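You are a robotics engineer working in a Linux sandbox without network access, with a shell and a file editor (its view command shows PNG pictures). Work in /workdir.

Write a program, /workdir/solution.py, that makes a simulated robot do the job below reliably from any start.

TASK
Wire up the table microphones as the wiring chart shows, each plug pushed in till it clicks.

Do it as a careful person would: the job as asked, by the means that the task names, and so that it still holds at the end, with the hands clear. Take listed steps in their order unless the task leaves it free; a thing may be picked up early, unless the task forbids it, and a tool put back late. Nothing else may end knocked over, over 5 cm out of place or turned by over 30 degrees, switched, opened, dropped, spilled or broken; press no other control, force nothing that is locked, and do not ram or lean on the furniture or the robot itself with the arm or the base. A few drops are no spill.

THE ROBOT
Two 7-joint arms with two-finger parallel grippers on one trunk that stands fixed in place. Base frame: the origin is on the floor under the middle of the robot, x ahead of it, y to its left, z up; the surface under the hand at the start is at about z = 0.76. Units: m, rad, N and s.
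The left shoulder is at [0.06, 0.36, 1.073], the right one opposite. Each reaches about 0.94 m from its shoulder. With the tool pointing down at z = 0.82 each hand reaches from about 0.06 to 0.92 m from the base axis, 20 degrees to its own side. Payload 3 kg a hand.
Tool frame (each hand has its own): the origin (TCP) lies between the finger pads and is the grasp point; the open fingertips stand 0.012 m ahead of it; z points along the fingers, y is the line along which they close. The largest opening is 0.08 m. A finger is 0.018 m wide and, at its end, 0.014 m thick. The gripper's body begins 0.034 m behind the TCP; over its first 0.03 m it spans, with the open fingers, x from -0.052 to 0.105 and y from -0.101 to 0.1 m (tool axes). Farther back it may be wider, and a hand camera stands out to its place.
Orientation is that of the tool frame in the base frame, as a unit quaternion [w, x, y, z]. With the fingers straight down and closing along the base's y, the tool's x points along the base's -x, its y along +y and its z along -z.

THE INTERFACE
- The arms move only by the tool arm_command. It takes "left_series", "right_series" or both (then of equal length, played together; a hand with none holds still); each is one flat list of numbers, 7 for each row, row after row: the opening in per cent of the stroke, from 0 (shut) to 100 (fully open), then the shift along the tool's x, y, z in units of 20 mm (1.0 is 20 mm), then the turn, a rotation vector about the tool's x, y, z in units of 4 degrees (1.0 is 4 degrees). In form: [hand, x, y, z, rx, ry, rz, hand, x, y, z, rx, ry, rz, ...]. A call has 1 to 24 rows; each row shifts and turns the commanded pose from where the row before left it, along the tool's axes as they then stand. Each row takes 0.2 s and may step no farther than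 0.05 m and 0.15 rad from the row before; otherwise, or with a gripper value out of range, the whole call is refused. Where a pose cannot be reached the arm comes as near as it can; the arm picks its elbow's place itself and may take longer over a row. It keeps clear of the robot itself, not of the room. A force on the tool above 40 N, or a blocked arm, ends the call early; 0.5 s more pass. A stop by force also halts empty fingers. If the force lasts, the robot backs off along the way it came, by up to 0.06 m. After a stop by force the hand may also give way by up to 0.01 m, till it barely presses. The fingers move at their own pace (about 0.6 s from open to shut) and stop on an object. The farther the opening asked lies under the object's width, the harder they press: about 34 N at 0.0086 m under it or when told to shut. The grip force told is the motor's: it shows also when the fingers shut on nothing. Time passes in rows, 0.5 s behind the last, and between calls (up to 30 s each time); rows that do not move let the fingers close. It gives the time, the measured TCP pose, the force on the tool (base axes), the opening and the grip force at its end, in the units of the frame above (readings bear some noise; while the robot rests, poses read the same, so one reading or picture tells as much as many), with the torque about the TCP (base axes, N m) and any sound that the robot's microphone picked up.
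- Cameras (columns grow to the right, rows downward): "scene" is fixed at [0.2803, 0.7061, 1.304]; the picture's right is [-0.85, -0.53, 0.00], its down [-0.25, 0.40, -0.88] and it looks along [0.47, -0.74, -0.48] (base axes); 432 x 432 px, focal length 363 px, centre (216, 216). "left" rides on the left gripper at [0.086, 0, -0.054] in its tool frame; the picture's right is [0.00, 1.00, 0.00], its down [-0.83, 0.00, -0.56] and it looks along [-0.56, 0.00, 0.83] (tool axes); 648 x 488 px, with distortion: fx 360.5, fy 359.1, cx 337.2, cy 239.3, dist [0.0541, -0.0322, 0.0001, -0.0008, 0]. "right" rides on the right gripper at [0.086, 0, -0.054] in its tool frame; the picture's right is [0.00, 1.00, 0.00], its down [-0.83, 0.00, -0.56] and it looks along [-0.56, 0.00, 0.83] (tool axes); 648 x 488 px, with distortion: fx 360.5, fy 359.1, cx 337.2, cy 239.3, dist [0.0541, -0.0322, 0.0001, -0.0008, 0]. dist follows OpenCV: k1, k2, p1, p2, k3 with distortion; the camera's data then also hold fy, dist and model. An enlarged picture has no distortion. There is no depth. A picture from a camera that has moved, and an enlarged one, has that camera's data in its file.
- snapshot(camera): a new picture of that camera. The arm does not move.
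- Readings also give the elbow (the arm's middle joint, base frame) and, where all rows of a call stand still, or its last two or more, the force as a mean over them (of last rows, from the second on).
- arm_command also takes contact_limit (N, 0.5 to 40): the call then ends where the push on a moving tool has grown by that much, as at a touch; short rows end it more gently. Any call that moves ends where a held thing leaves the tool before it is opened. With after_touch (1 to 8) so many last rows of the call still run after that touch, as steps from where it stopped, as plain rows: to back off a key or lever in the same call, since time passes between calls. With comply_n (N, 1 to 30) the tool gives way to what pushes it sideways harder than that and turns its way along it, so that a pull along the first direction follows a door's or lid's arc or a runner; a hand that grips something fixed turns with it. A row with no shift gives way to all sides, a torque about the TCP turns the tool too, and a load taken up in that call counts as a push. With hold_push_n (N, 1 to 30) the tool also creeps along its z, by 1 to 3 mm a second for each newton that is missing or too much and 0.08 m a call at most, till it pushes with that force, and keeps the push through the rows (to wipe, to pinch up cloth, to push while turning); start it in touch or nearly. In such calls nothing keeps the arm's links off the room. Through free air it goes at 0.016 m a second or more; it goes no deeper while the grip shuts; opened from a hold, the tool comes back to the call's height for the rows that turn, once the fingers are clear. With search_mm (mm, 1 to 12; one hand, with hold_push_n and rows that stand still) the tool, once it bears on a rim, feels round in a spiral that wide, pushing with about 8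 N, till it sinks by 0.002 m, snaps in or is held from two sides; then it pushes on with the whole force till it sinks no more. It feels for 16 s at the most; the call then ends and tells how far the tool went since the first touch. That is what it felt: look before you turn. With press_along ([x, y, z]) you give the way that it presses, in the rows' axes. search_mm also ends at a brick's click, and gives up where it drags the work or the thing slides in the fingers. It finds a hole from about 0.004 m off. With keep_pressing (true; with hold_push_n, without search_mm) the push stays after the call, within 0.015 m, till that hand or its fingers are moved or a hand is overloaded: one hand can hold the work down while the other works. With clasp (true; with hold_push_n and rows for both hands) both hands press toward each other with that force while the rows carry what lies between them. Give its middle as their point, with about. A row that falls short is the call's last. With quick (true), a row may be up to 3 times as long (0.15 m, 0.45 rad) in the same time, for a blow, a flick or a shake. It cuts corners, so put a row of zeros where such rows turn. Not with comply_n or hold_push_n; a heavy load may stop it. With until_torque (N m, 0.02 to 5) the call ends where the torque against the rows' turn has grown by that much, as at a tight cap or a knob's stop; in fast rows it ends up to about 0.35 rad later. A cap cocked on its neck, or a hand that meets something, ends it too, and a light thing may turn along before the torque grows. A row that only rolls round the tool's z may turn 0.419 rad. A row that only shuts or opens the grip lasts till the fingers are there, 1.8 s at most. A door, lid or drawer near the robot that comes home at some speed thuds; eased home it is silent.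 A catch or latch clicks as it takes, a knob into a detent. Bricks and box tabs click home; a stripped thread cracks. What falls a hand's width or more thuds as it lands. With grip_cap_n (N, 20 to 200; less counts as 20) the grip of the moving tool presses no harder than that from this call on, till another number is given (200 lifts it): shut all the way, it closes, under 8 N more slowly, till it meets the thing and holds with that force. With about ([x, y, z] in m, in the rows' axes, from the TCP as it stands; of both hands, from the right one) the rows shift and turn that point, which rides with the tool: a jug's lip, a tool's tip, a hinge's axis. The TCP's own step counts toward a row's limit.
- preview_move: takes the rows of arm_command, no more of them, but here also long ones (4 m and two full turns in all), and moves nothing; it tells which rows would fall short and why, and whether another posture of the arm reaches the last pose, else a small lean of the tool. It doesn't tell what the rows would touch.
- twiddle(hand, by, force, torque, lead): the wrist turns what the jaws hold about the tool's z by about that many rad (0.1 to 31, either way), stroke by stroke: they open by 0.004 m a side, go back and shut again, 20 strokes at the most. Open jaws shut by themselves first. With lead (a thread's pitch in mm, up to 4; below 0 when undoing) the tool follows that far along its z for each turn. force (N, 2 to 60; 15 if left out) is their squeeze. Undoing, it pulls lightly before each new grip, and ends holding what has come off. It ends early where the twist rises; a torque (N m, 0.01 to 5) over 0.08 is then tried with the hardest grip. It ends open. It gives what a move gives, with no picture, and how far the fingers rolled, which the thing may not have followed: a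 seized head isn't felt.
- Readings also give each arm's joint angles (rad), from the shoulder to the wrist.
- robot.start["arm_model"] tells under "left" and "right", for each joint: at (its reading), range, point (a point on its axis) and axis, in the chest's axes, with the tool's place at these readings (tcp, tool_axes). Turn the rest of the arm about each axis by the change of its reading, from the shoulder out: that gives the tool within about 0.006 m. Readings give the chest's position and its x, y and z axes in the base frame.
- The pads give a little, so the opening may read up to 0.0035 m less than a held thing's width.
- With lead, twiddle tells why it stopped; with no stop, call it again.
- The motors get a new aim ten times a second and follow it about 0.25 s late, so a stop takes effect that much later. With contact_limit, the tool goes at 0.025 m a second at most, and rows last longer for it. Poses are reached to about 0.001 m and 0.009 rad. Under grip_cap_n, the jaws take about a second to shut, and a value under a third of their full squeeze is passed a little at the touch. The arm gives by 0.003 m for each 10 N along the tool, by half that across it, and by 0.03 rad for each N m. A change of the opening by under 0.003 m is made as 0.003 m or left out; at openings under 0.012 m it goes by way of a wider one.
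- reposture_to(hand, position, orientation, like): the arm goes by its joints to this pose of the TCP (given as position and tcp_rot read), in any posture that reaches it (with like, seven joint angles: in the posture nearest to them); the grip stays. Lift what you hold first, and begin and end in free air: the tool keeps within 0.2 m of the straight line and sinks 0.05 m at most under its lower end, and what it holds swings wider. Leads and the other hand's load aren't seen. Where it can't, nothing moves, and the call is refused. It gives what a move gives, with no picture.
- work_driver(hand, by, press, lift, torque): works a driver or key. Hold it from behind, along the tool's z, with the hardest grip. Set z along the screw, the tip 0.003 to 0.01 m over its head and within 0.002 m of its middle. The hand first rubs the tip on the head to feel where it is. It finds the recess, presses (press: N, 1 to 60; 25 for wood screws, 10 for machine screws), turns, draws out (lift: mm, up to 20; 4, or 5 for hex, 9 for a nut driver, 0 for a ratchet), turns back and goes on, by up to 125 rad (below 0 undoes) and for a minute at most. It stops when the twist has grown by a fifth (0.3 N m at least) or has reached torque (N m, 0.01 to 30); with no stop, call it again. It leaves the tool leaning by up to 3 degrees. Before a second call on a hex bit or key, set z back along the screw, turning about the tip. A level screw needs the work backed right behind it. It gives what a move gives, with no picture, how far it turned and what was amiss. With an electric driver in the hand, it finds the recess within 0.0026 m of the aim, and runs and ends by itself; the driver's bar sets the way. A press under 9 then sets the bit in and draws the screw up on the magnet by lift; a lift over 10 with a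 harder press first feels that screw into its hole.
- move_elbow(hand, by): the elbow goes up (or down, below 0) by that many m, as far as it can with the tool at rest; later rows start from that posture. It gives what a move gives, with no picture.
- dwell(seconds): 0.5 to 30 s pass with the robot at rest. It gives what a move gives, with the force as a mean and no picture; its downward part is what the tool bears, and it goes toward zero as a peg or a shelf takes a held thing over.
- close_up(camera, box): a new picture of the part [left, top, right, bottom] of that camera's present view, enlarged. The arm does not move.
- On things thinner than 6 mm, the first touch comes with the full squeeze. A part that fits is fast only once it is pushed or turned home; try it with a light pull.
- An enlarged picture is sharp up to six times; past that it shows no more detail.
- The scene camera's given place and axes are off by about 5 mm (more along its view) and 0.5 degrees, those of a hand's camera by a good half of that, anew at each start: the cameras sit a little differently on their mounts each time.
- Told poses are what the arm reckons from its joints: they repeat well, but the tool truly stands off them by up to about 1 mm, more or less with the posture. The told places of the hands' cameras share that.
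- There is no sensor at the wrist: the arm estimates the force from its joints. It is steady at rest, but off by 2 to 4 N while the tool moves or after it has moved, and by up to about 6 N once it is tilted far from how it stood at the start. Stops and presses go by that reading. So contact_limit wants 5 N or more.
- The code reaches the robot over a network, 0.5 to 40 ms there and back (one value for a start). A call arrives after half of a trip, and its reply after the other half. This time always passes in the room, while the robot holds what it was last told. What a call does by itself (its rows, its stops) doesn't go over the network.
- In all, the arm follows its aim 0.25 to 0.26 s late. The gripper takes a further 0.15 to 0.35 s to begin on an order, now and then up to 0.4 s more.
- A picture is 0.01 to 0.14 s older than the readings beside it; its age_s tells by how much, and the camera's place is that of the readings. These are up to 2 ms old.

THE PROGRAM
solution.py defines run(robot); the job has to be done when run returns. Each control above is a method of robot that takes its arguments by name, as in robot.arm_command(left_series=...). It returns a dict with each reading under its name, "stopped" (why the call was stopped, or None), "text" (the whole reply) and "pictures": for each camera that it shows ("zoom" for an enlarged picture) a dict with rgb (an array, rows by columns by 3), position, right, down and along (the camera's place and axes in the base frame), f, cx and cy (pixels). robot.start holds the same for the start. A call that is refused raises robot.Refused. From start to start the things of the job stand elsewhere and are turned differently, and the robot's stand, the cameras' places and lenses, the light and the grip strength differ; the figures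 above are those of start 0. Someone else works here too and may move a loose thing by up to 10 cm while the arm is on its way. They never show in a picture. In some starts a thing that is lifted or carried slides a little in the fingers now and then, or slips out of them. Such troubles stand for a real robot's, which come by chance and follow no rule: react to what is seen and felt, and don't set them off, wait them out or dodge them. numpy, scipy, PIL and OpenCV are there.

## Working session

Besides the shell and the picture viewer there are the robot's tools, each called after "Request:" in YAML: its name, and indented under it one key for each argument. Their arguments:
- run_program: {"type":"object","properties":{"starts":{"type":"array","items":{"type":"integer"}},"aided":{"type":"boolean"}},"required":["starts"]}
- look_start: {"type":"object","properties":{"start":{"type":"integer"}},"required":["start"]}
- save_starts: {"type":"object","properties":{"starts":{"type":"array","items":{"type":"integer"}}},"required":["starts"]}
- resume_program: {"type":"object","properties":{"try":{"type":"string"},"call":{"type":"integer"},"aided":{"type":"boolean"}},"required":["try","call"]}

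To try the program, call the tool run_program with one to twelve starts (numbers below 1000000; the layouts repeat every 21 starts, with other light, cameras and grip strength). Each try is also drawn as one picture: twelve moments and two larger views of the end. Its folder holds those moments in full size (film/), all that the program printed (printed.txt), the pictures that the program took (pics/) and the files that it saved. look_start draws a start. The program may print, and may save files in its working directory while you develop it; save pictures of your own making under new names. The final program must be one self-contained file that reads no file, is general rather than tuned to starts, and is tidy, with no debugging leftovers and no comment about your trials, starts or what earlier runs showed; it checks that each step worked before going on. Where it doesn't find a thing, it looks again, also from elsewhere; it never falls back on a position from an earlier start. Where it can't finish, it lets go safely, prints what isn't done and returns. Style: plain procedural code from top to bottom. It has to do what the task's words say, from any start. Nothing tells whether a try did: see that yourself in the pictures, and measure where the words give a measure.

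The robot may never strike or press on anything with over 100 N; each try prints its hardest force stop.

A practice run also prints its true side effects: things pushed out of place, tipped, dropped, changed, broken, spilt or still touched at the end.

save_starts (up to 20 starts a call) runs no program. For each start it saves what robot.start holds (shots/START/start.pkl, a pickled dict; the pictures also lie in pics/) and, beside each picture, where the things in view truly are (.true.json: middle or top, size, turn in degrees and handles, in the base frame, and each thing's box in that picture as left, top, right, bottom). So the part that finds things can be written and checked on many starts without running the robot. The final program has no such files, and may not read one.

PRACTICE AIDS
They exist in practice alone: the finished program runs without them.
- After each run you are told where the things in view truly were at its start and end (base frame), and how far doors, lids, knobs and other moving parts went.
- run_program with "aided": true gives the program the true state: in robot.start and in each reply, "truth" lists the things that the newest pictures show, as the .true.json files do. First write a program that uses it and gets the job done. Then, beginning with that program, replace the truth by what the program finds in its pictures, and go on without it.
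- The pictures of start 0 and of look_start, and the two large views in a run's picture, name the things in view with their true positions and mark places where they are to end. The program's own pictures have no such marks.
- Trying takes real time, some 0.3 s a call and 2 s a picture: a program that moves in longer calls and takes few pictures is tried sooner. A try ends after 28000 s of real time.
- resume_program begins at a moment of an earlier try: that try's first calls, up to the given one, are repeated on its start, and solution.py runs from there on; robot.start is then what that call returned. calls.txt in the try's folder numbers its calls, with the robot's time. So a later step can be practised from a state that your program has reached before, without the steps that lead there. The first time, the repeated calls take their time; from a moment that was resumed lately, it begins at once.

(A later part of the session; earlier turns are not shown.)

```bash
cd /workdir; ls; ls dev runs; cat dev/lib0.py; cat dev/lib1.py
```

```text
dev
pics
runs
shots
solution.py
start0
v
dev:
charts.py
e1.py
e2.py
e3.py
e4.py
e4lib.py
e5.py
e6.py
e7.py
e8.py
f1.py
f2.py
f3.py
g1.py
g2.py
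g3.py
lib0.py
lib1.py
mont.py
ortho.py

runs:
002_start1
003_start0
004_start0
005_start0
006_start0
007_start0
008_start0
009_start0
010_start0
011_start0
import numpy as np, cv2, pickle
from scipy.spatial.transform import Rotation as Rot
S = {}
def begin(robot):
    S['robot']=robot; S['r']=robot.start; S['grip']={'left':100,'right':100}; S['n']=0
def note(r):
    S['r']={**S['r'],**r}; return r
def pose(h):
    r=S['r']; q=r[h+'_tcp_rot']
    return np.array(r[h+'_position'],float), Rot.from_quat([q[1],q[2],q[3],q[0]]).as_matrix()
def frame(yaw,tilt,flip=False):
    # heading yaw (deg, 0=+x); fingers lean toward the heading by tilt; flip: camera on the heading's side
    a=np.radians(yaw); t=np.radians(tilt)
    d=np.array([np.cos(a),np.sin(a),0]); up=np.array([0,0,1.])
    z=d*np.sin(t)-up*np.cos(t); x=-(d*np.cos(t)+up*np.sin(t))
    if flip: x=-x
    return np.column_stack([x,np.cross(z,x),z])
def rows_to(p0,R0,p1,R1,g,step=0.04,turn=0.13):
    rv=Rot.from_matrix(R0.T@R1).as_rotvec()
    n=max(1,int(np.ceil(max(np.linalg.norm(p1-p0)/step,np.linalg.norm(rv)/turn))))
    out=[];R=R0
    for i in range(n):
        out.append([g,*(R.T@(p1-p0)/n/0.02),*(np.degrees(rv/n)/4)])
        R=R@Rot.from_rotvec(rv/n).as_matrix()
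    return out
def play(h,rows,**kw):
    for i in range(0,len(rows),24):
        r=note(S['robot'].arm_command(**{h+'_series':[float(v) for row in rows[i:i+24] for v in row]},**kw))
        if r['stopped']: print('STOP',r['stopped']); break
    return r
def move(h,p,R=None,g=None,step=0.04,**kw):
    p0,R0=pose(h)
    if R is None: R=R0
    if g is not None: S['grip'][h]=g
    r=play(h,rows_to(p0,R0,np.array(p,float),R,S['grip'][h],step),**kw)
    p1,R1=pose(h)
    print('move',h,np.round(p,4),'err',np.round((p1-p)*1000,1),np.round(np.degrees(Rot.from_matrix(R1@R.T).as_rotvec()),2),'F',r[h+'_force'],'q',r[h+'_joint angles'],'t',r['t'])
    return r
def grip(h,g,**kw):
    S['grip'][h]=g
    return play(h,[[g,0,0,0,0,0,0]],**kw)
def keep(name,pic):
    pickle.dump(pic,open(name+'.pkl','wb'))
    cv2.imwrite(name+'.png',pic['rgb'][:,:,::-1])
def snap(cam,name=None):
    p=note(S['robot'].snapshot(camera=cam))['pictures'][cam]
    if name: keep(name,p)
    return p
def zoom(cam,box,name=None):
    p=note(S['robot'].close_up(camera=cam,box=[int(b) for b in box]))['pictures']['zoom']
    if name: keep(name,p)
    return p
def project(pic,P):
    d=np.array(P,float)-pic['position']
    x=d@pic['right']/(d@pic['along']); y=d@pic['down']/(d@pic['along'])
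    if 'dist' in pic:
        k1,k2,p1,p2,k3=pic['dist']; r2=x*x+y*y; s=1+k1*r2+k2*r2*r2+k3*r2**3
        x,y=x*s+2*p1*x*y+p2*(r2+2*x*x), y*s+p1*(r2+2*y*y)+2*p2*x*y
    return np.stack([pic['cx']-.5+pic['f']*x,pic['cy']-.5+pic.get('fy',pic['f'])*y],-1)
C={}
def cinit(h): C[h]=pose(h)
def cmove(h,p=None,R=None,g=None,step=0.04,n=None,quiet=True,**kw):
    p0,R0=C[h]
    p=p0 if p is None else np.array(p,float); R=R0 if R is None else R
    if g is not None: S['grip'][h]=g
    r=play(h,rows_to(p0,R0,p,R,S['grip'][h],step),**kw)
    C[h]=pose(h) if r['stopped'] else (p,R)
    return r
def extra(r): return [l for l in r['text'].split('\n') if not l.startswith(('left','right','chest','t:'))]
def tp(c,P): 
    t=near(np.array(P),c); return t['centre'],t['yaw'],t['tilt']
```

```bash
cd /workdir; cat dev/e4lib.py; cat dev/f2.py; cat dev/g1.py; cat dev/ortho.py; cat dev/mont.py; nproc; free -g
```

```text
def plugs():
    return [t for t in S['r']['truth'] if 'plug' in t['name']]
def near(P,c):
    return min([t for t in plugs() if t['name'][0]==c],key=lambda t:np.linalg.norm(np.array(t['centre'][:2])-P[:2]))
def show(tag):
    snap('scene'); zoom('scene',[80,170,300,390],tag)
    print(tag,[(t['name'][0],t['centre'],t['yaw'],t['tilt']) for t in plugs() if t['centre'][1]>-0.15])
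def pick(h,c,hd,tilt,back):
    d=np.array([np.cos(np.radians(hd)),np.sin(np.radians(hd)),0]); t=np.radians(tilt)
    z=0.76+0.012*np.cos(t)+0.009*np.sin(t)+0.001
    P=np.array([c[0],c[1],z])-d*back
    move(h,P+[0,0,0.06],frame(hd,tilt),g=45)
    move(h,P,frame(hd,tilt),step=0.02)
    r=grip(h,0); print('grip',r[h+'_opening'],r[h+'_grasp_force'],r[h+'_position'],r[h+'_force'])
    return r[h+'_position'][2]-0.7665
import sys; sys.path.insert(0,'dev')
from lib0 import *
from scipy.optimize import least_squares
from scipy import ndimage as ni
def sample(img,uv):
    uv=np.asarray(uv,np.float32); s=uv.shape[:-1]
    f=uv.reshape(-1,2); n=len(f); pad=(-n)%256
    f=np.vstack([f,np.zeros((pad,2),np.float32)]).reshape(-1,256,2)
    o=cv2.remap(img,f[...,0],f[...,1],cv2.INTER_LINEAR,borderMode=cv2.BORDER_REPLICATE)
    return o.reshape((-1,)+img.shape[2:])[:n].reshape(s+img.shape[2:])
def edges(w,m):
    h=w/2; out=[]
    for s in (-1,1):
        out+=[[(m[0],s*(h+.0081),m[3]+.002),(m[0]-0.001,s*(h+.0082),m[1]-.002)],
              [(m[0]-0.001,s*(h+.002),m[1]),(m[0]-0.001,s*(h+.007),m[1])],
              [(m[2],s*(h+.001),m[3]),(m[2],s*(h+.005),m[3])]]
    return np.array(out)
def calib(pic,p,R,w,m,show=None):
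    E=edges(w,m); t=np.linspace(0,1,8)[None,:,None]
    pts=p+(E[:,:1]*(1-t)+E[:,1:]*t)@R.T
    img=cv2.GaussianBlur(pic['rgb'].astype(np.float32),(0,0),1.0)
    A=np.array([pic['right'],pic['down'],pic['along']])
    uv=project(pic,pts); d=uv[:,-1]-uv[:,0]; nrm=np.stack([-d[:,1],d[:,0]],1)/np.linalg.norm(d,axis=1)[:,None]
    inside=project(pic,p+np.array([[0,s*(w/2+.004),0.002] for s in (-1,1) for _ in range(3)])@R.T)
    nrm*=np.sign(((uv.mean(1)-inside)*nrm).sum(1))[:,None]
    g=np.arange(-0.009,0.0091,0.00075); G=np.stack(np.meshgrid(g,g,g),-1).reshape(-1,3)
    U=project(pic,pts[None]-(G@A)[:,None,None])
    L=np.log(img+8)
    o,i=sample(L,U+2.5*nrm[None,:,None]),sample(L,U-2.5*nrm[None,:,None])
    c=np.minimum(np.linalg.norm(o-i,axis=-1),1.0); c[:,[0,3]]=np.clip((o-i)[:,[0,3]].mean(-1),0,1)*2
    sc=c.mean((1,2))-0.002*((G/0.003)**2).sum(1); x=G[sc.argmax()]
    for reach in (4,2.5):
        uv=project(pic,pts-x@A); off=np.arange(-reach-1,reach+1.01,.25)
        prof=sample(img,uv[:,None]+off[None,:,None,None]*nrm[:,None,None]).mean(2)
        gr=np.linalg.norm(prof[:,8:]-prof[:,:-8],axis=-1); wv=np.maximum(gr-0.7*gr.max(1,keepdims=True),0)
        at=uv.mean(1)+nrm*((wv*off[4:-4]).sum(1)/wv.sum(1))[:,None]
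        wt=np.minimum(gr.max(1)/15,1)
        s=least_squares(lambda x:((project(pic,pts-x@A).mean(1)-at)*nrm).sum(1)*wt,x,x_scale=1e-3,loss='soft_l1',f_scale=0.7); x=s.x
    return x,s.fun,sc.max(),project(pic,pts-x@A)
if __name__=='__main__':
    m=[0.0093,0.0082,-0.0074,-0.0077]
    X=[];F=[];ims=[]
    for i in range(20):
        st=pickle.load(open(f'shots/{i}/start.pkl','rb')); S['r']=st
        for h in ('left','right'):
            p,R=pose(h); pic=st['pictures'][h]
            x,f,sc,uv=calib(pic,p,R,st[h+'_opening'],m)
            A=np.array([pic['right'],pic['down'],pic['along']])
            X.append(R.T@(x@A)); F.append(f)
            print(i,h[0],(X[-1]*1000).round(1),f.round(1),round(sc,2),(R.T@(pic['position']-p)*1000).round(1),pic['f'])
    print(np.mean(X,0)*1000,np.std(X,0)*1000,np.median(F,0))
import sys; sys.path.insert(0,'dev')
from lib0 import *
from scipy.optimize import least_squares
D='runs/005_start0/'
def load(n): return pickle.load(open(D+n+'.pkl','rb'))
def rays(pic,uv):
    uv=np.array(uv,float).reshape(-1,1,2)+.5
    K=np.array([[pic['f'],0,pic['cx']],[0,pic.get('fy',pic['f']),pic['cy']],[0,0,1]])
    xy=cv2.undistortPoints(uv,K,np.array(pic.get('dist',[0]*5),float)).reshape(-1,2)
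    return xy[:,:1]*pic['right']+xy[:,1:]*pic['down']+pic['along']
def rect(pic,c,yaw,w,h,res):
    a=np.radians(yaw); u=np.array([np.sin(a),-np.cos(a),0]); v=np.array([0,0,-1.])
    X,Y=np.meshgrid((np.arange(int(w/res))-int(w/res)/2+.5)*res,(np.arange(int(h/res))-int(h/res)/2+.5)*res)
    m=project(pic,np.array(c)+X[...,None]*u+Y[...,None]*v).astype(np.float32)
    return cv2.remap(pic['rgb'],m[...,0],m[...,1],cv2.INTER_CUBIC)
if __name__=='__main__':
    # dark hole centres by guess
    guess={'L':[[0.787,0.05,0.783],[0.787,0.135,0.783],[0.787,0.22,0.783],[0.787,0.09,0.838],[0.787,0.17,0.838],[0.787,0.222,0.838]]}
    ims=[rect(load(f'L{i}'),[0.787,0.134,0.817],0,0.26,0.13,0.0004) for i in range(5)]
    ims.append(np.zeros_like(ims[0]))
    cv2.imwrite('v/a.png',np.vstack([np.hstack(ims[i:i+2]) for i in (0,2,4)])[:,:,::-1])
import sys; sys.path.insert(0,'dev')
from lib0 import *
def ortho(pics,z=0.763,res=0.003,x0=0.40,x1=1.2,y0=-1.0,y1=0.9):
    X,Y=np.meshgrid(np.arange(x1,x0,-res),np.arange(y1,y0,-res),indexing='ij')
    P=np.dstack([X,Y,np.full_like(X,z)])
    out=np.zeros(X.shape+(3,),np.uint8); best=np.full(X.shape,1e9)
    for p in pics:
        d=P-p['position']; dep=d@p['along']
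        m=project(p,P).astype(np.float32); H,W=p['rgb'].shape[:2]
        r2=((d@p['right'])**2+(d@p['down'])**2)/dep**2
        ok=(dep>0)&(m[...,0]>0)&(m[...,0]<W-1)&(m[...,1]>0)&(m[...,1]<(H-1 if W==432 else 350))&(r2<1.5)
        cost=np.linalg.norm(d,axis=2)*(2 if W==432 else 1)
        u=ok&(cost<best); best[u]=cost[u]
        out[u]=cv2.remap(p['rgb'],m[...,0],m[...,1],cv2.INTER_LINEAR)[u]
    for x in np.arange(0.4,1.21,0.1):
        for y in np.arange(-1,0.91,0.1):
            cv2.circle(out,(int((y1-y)/res),int((x1-x)/res)),1 if abs(y)>.01 else 2,(0,255,0),-1)
    return out
if __name__=='__main__':
    ims=[ortho(list(pickle.load(open(f'shots/{i}/start.pkl','rb'))['pictures'].values())) for i in (0,1,2,4,6,7,8,11,12,15,16,17)]
    cv2.imwrite('v/a.png',np.vstack([np.hstack(ims[i:i+3]) for i in range(0,12,3)])[:,:,::-1])
import sys
from PIL import Image, ImageDraw
out,cols=sys.argv[1],int(sys.argv[2]); sc=float(sys.argv[3]); fs=sys.argv[4:]
ims=[Image.open(f).convert('RGB') for f in fs]
w=max(i.size[0] for i in ims); h=max(i.size[1] for i in ims)
w=int(w*sc);h=int(h*sc)
M=Image.new('RGB',(w*cols,h*((len(ims)+cols-1)//cols)))
for k,(i,f) in enumerate(zip(ims,fs)):
    i=i.resize((int(i.size[0]*sc),int(i.size[1]*sc)),Image.LANCZOS)
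    ImageDraw.Draw(i).text((3,3),f.split('/')[-1],fill=(0,255,0))
    M.paste(i,((k%cols)*w,(k//cols)*h))
M.save(out)
2
               total        used        free      shared  buff/cache   available
Mem:               3           0           3           0           0           3
Swap:              0           0           0
```

View /workdir/start0/pics/000_scene.png

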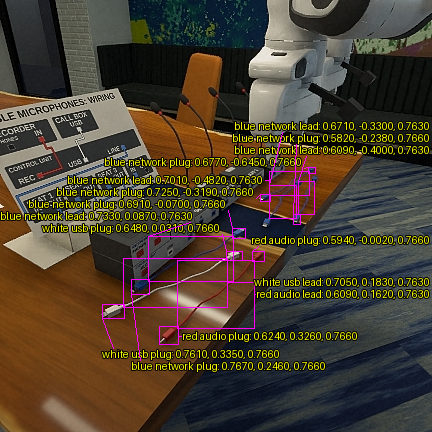

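```bash
cd /workdir; python3 dev/ortho.py; ls shots/0 shots/0/pics; cat shots/0/pics/*scene*.true.json | head -c 3000; ls runs/007_start0 runs/011_start0 runs/005_start0
```

```text
shots/0:
pics
start.pkl

shots/0/pics:
000_left.json
000_left.png
000_left.true.json
000_right.json
000_right.png
000_right.true.json
000_scene.json
000_scene.png
000_scene.true.json
{"time_s": 0.0, "things": [{"name": "red audio lead", "centre": [0.609, 0.162, 0.763], "corners": [[0.596, 0.021, 0.766], [0.622, 0.303, 0.766], [0.622, 0.303, 0.766], [0.596, 0.021, 0.766]], "top_z": 0.766, "box": [177, 260, 254, 328]}, {"name": "red audio plug", "centre": [0.624, 0.326, 0.766], "size": [0.013, 0.013, 0.05], "yaw": -5.0, "tilt": 90, "foot_top_z": [0.76, 0.773], "box": [159, 326, 178, 344]}, {"name": "red audio plug", "centre": [0.594, -0.002, 0.766], "size": [0.013, 0.013, 0.05], "yaw": 175.0, "tilt": 90, "foot_top_z": [0.76, 0.773], "box": [252, 251, 264, 261]}, {"name": "white usb lead", "centre": [0.705, 0.183, 0.763], "corners": [[0.655, 0.05, 0.766], [0.754, 0.316, 0.766], [0.754, 0.316, 0.766], [0.655, 0.05, 0.766]], "top_z": 0.766, "box": [123, 258, 227, 307]}, {"name": "white usb plug", "centre": [0.761, 0.335, 0.766], "size": [0.016, 0.013, 0.045], "yaw": -20.0, "tilt": 90, "foot_top_z": [0.76, 0.773], "box": [102, 304, 124, 318]}, {"name": "white usb plug", "centre": [0.648, 0.031, 0.766], "size": [0.016, 0.013, 0.045], "yaw": 160.0, "tilt": 90, "foot_top_z": [0.76, 0.773], "box": [226, 251, 242, 260]}, {"name": "blue network lead", "centre": [0.733, 0.087, 0.763], "corners": [[0.695, -0.048, 0.766], [0.766, 0.224, 0.766], [0.766, 0.224, 0.766], [0.695, -0.048, 0.766]], "top_z": 0.766, "box": [148, 236, 233, 281]}, {"name": "blue network plug", "centre": [0.767, 0.246, 0.766], "size":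 [0.016, 0.013, 0.049], "yaw": -4.0, "tilt": 90, "foot_top_z": [0.76, 0.773], "box": [131, 279, 149, 294]}, {"name": "blue network plug", "centre": [0.691, -0.07, 0.766], "size": [0.016, 0.013, 0.049], "yaw": 170.0, "tilt": 90, "foot_top_z": [0.76, 0.773], "box": [232, 228, 245, 238]}, {"name": "blue network lead", "centre": [0.701, -0.482, 0.763], "corners": [[0.68, -0.622, 0.766], [0.722, -0.342, 0.766], [0.722, -0.342, 0.766], [0.68, -0.622, 0.766]], "top_z": 0.766, "box": [269, 171, 309, 195]}, {"name": "blue network plug", "centre": [0.725, -0.319, 0.766], "size": [0.016, 0.013, 0.049], "yaw": -9.0, "tilt": 90, "foot_top_z": [0.76, 0.773], "box": [260, 194, 270, 201]}, {"name": "blue network plug", "centre": [0.677, -0.645, 0.766], "size": [0.016, 0.013, 0.049], "yaw": 171.0, "tilt": 90, "foot_top_z": [0.76, 0.773], "box": [308, 167, 315, 173]}, {"name": "blue network lead", "centre": [0.609, -0.4, 0.763], "corners": [[0.632, -0.54, 0.766], [0.632, -0.54, 0.766], [0.586, -0.26, 0.766], [0.586, -0.26, 0.766]], "top_z": 0.766, "box": [298, 181, 314, 214]}, {"name": "blue network plug", "centre": [0.582, -0.238, 0.766], "size": [0.016, 0.013, 0.049], "yaw": 9.0, "tilt": 90, "foot_top_z": [0.76, 0.773], "box": [293, 214, 300, 224]}, {"name": "blue network plug", "centre": [0.635, -0.563, 0.766], "size": [0.016, 0.013, 0.049], "yaw": -171.0, "tilt": 90, "foot_top_z": [0.76, 0.773]}, {"name": "blue network lead", "centre": [0.671, -0.33, 0.763], "corners": [[0.675, -0.471, 0.766], [0.675, -0.471, 0.766], [0.652, -0.189, 0.766], [0.652, -0.1runs/005_start0:
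L0.pkl
L0.png
L0_truth.pk
L0_z0.pkl
L0_z0.png
L0_z1.pkl
L0_z1.png
L0_z2.pkl
L0_z2.png
L0_z3.pkl
L0_z3.png
L0_z4.pkl
L0_z4.png
L0_z5.pkl
L0_z5.png
L1.pkl
L1.png
L1_truth.pk
L1_z0.pkl
L1_z0.png
L1_z1.pkl
L1_z1.png
L1_z2.pkl
L1_z2.png
L1_z3.pkl
L1_z3.png
L1_z4.pkl
L1_z4.png
L1_z5.pkl
L1_z5.png
L2.pkl
L2.png
L2_truth.pk
L2_z0.pkl
L2_z0.png
L2_z1.pkl
L2_z1.png
L2_z2.pkl
L2_z2.png
L2_z3.pkl
L2_z3.png
L2_z4.pkl
L2_z4.png
L2_z5.pkl
L2_z5.png
L3.pkl
L3.png
L3_truth.pk
L4.pkl
L4.png
L4_truth.pk
R0.pkl
R0.png
R0_truth.pk
R1.pkl
R1.png
R1_truth.pk
R2.pkl
R2.png
R2_truth.pk
R3.pkl
R3.png
R3_truth.pk
R4.pkl
R4.png
R4_truth.pk
calls.txt
film
film.png
pics
printed.txt
solution.py

runs/007_start0:
calls.txt
film
film.png
held0.pkl
held0.png
held1.pkl
held1.png
held2.pkl
held2.png
held2z.pkl
held2z.png
held3.pkl
held3.png
pics
printed.txt
s0.pkl
s0.png
s1.pkl
s1.png
s2.pkl
s2.png
s3.pkl
s3.png
solution.py

runs/011_start0:
calls.txt
film
film.png
mid.pkl
mid.png
midz.pkl
midz.png
open.pkl
open.png
openL.pkl
openL.png
openR.pkl
openR.png
pics
printed.txt
shut.pkl
shut.png
shutz.pkl
shutz.png
solution.py
top_b.pkl
top_b.png
top_r.pkl
top_r.png
top_rz.pkl
top_rz.png
top_w.pkl
top_w.png
top_wz.pkl
top_wz.png
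```

View /workdir/v/a.png

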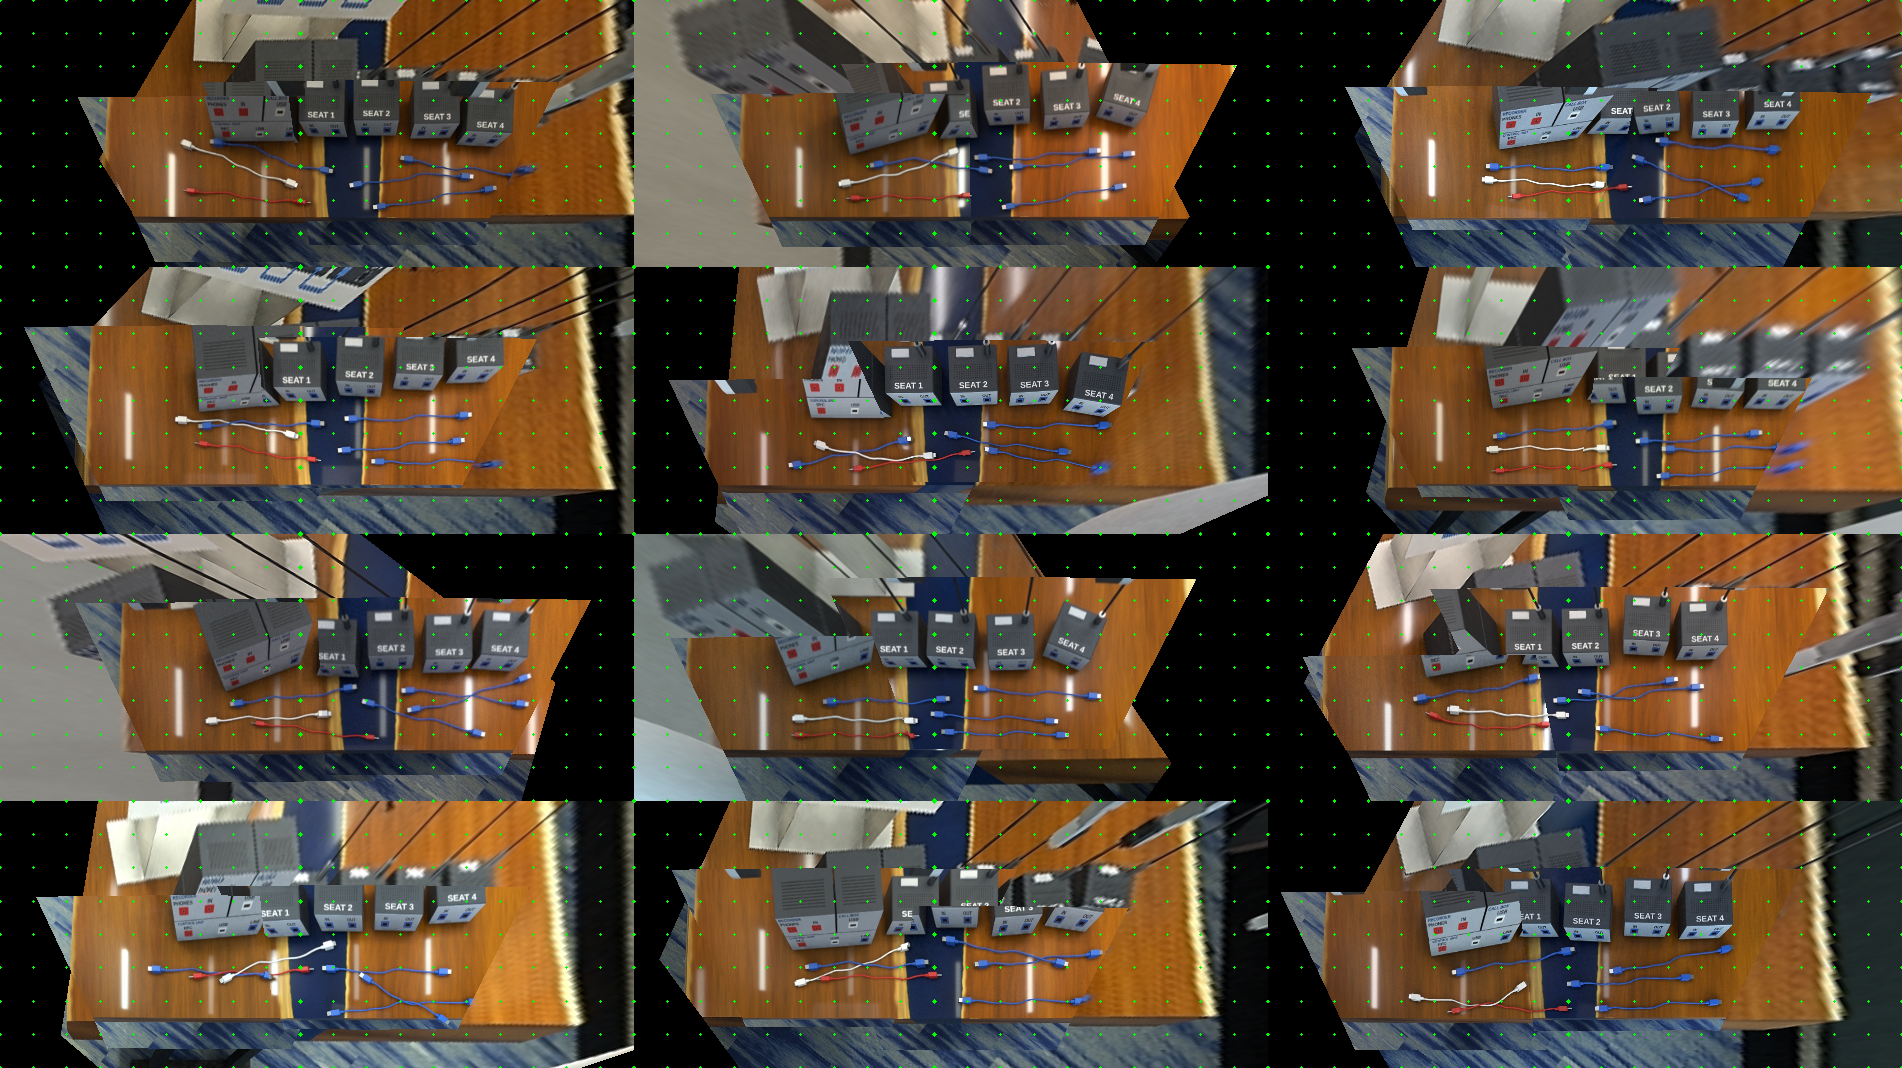

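```bash
cd /workdir; python3 dev/mont.py v/a.png 3 1 runs/007_start0/held0.png runs/007_start0/held1.png runs/007_start0/held2.png runs/011_start0/top_b.png runs/011_start0/top_r.png runs/011_start0/top_w.png runs/005_start0/L0.png runs/005_start0/R0.png runs/005_start0/R2.png; cat dev/e3.py; cat dev/e4.py; cat dev/e7.py
```

```text
def run(robot):
    begin(robot)
    move('left',[0.70,0.13,0.86],frame(0,0),g=20)
    for tilt in (0,10,15,20,25,30):
        move('left',[0.715,0.13,0.7915],frame(0,tilt))
        r=move('left',[0.775,0.13,0.7915],frame(0,tilt),step=0.005,contact_limit=6)
        print('TILT',tilt,r['left_position'],r['left_force'],r['left_ft_torque'],r['stopped'])
        if tilt in (0,20): snap('scene'); zoom('scene',[70,180,230,340],f'sc{tilt}')
        move('left',[0.715,0.13,0.7915],frame(0,tilt))
    # table clearance
    move('left',[0.70,0.42,0.86],frame(0,0),g=40)
    for tilt in (0,20,25,30,35):
        move('left',[0.70,0.42,0.80],frame(0,tilt))
        r=move('left',[0.70,0.42,0.765],frame(0,tilt),step=0.003,contact_limit=6)
        print('TABLE',tilt,r['left_position'],r['left_force'],r['left_ft_torque'],r['stopped'])
        if tilt in (30,): snap('scene'); zoom('scene',[20,220,220,420],f'tb{tilt}')
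        move('left',[0.70,0.42,0.80],frame(0,tilt))
def plugs():
    return [t for t in S['r']['truth'] if 'plug' in t['name']]
def near(P,c):
    return min([t for t in plugs() if t['name'][0]==c],key=lambda t:np.linalg.norm(np.array(t['centre'][:2])-P[:2]))
def show(tag):
    snap('scene'); zoom('scene',[80,170,300,390],tag)
    print(tag,[(t['name'][0],t['centre'],t['yaw'],t['tilt']) for t in plugs() if t['centre'][1]>-0.15])
def pick(h,c,hd,tilt,back):
    d=np.array([np.cos(np.radians(hd)),np.sin(np.radians(hd)),0]); t=np.radians(tilt)
    z=0.76+0.012*np.cos(t)+0.009*np.sin(t)+0.001
    P=np.array([c[0],c[1],z])-d*back
    move(h,P+[0,0,0.06],frame(hd,tilt),g=45)
    move(h,P,frame(hd,tilt),step=0.02)
    r=grip(h,0); print('grip',r[h+'_opening'],r[h+'_grasp_force'],r[h+'_position'],r[h+'_force'])
    return r[h+'_position'][2]-0.7665
def run(robot):
    begin(robot)
    t=near(np.array([0.648,0.031]),'w')
    dz=pick('left',t['centre'],t['yaw']+90-360,30,0.011)
    snap('left','held0'); show('s0')
    p,R=pose('left')
    move('left',p+[0,0,0.05])
    move('left',[0.68,0.122,0.83],frame(0,30))
    snap('left','held1'); show('s1')
    move('left',[0.735,0.122,0.7822+dz],frame(0,30))
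    move('left',[0.735,0.122,0.7822+dz],frame(0,30))
    snap('left','held2'); zoom('left',[217,230,457,410],'held2z'); show('s2')
    for i in range(12):
        p,R=pose('left')
        r=play('left',[[0,*(R.T@[0.002,0,0]/0.02),0,0,0]])
        print(i,r['text'] if i==0 else '',r['left_position'],r['left_force'],r['left_opening'],[ (k,v) for k,v in r.items() if 'sound' in k or 'hear' in k])
        if r['left_force'][0]<-22: break
    print(r['text'])
    snap('left','held3'); show('s3')
def run(robot):
    begin(robot); S['grip']['left']=0; cinit('left')
    P=np.array([0.742,0.1205,0.7895])
    cmove('left',P)
    R=C['left'][1]
    r=play('left',[[0,0,0,0,0,0,0]]*5,hold_push_n=25,search_mm=4,press_along=list(R.T@[1,0,0]))
    print(r['text'])
    snap('left'); print(tp('w',[0.75,0.12]))
```

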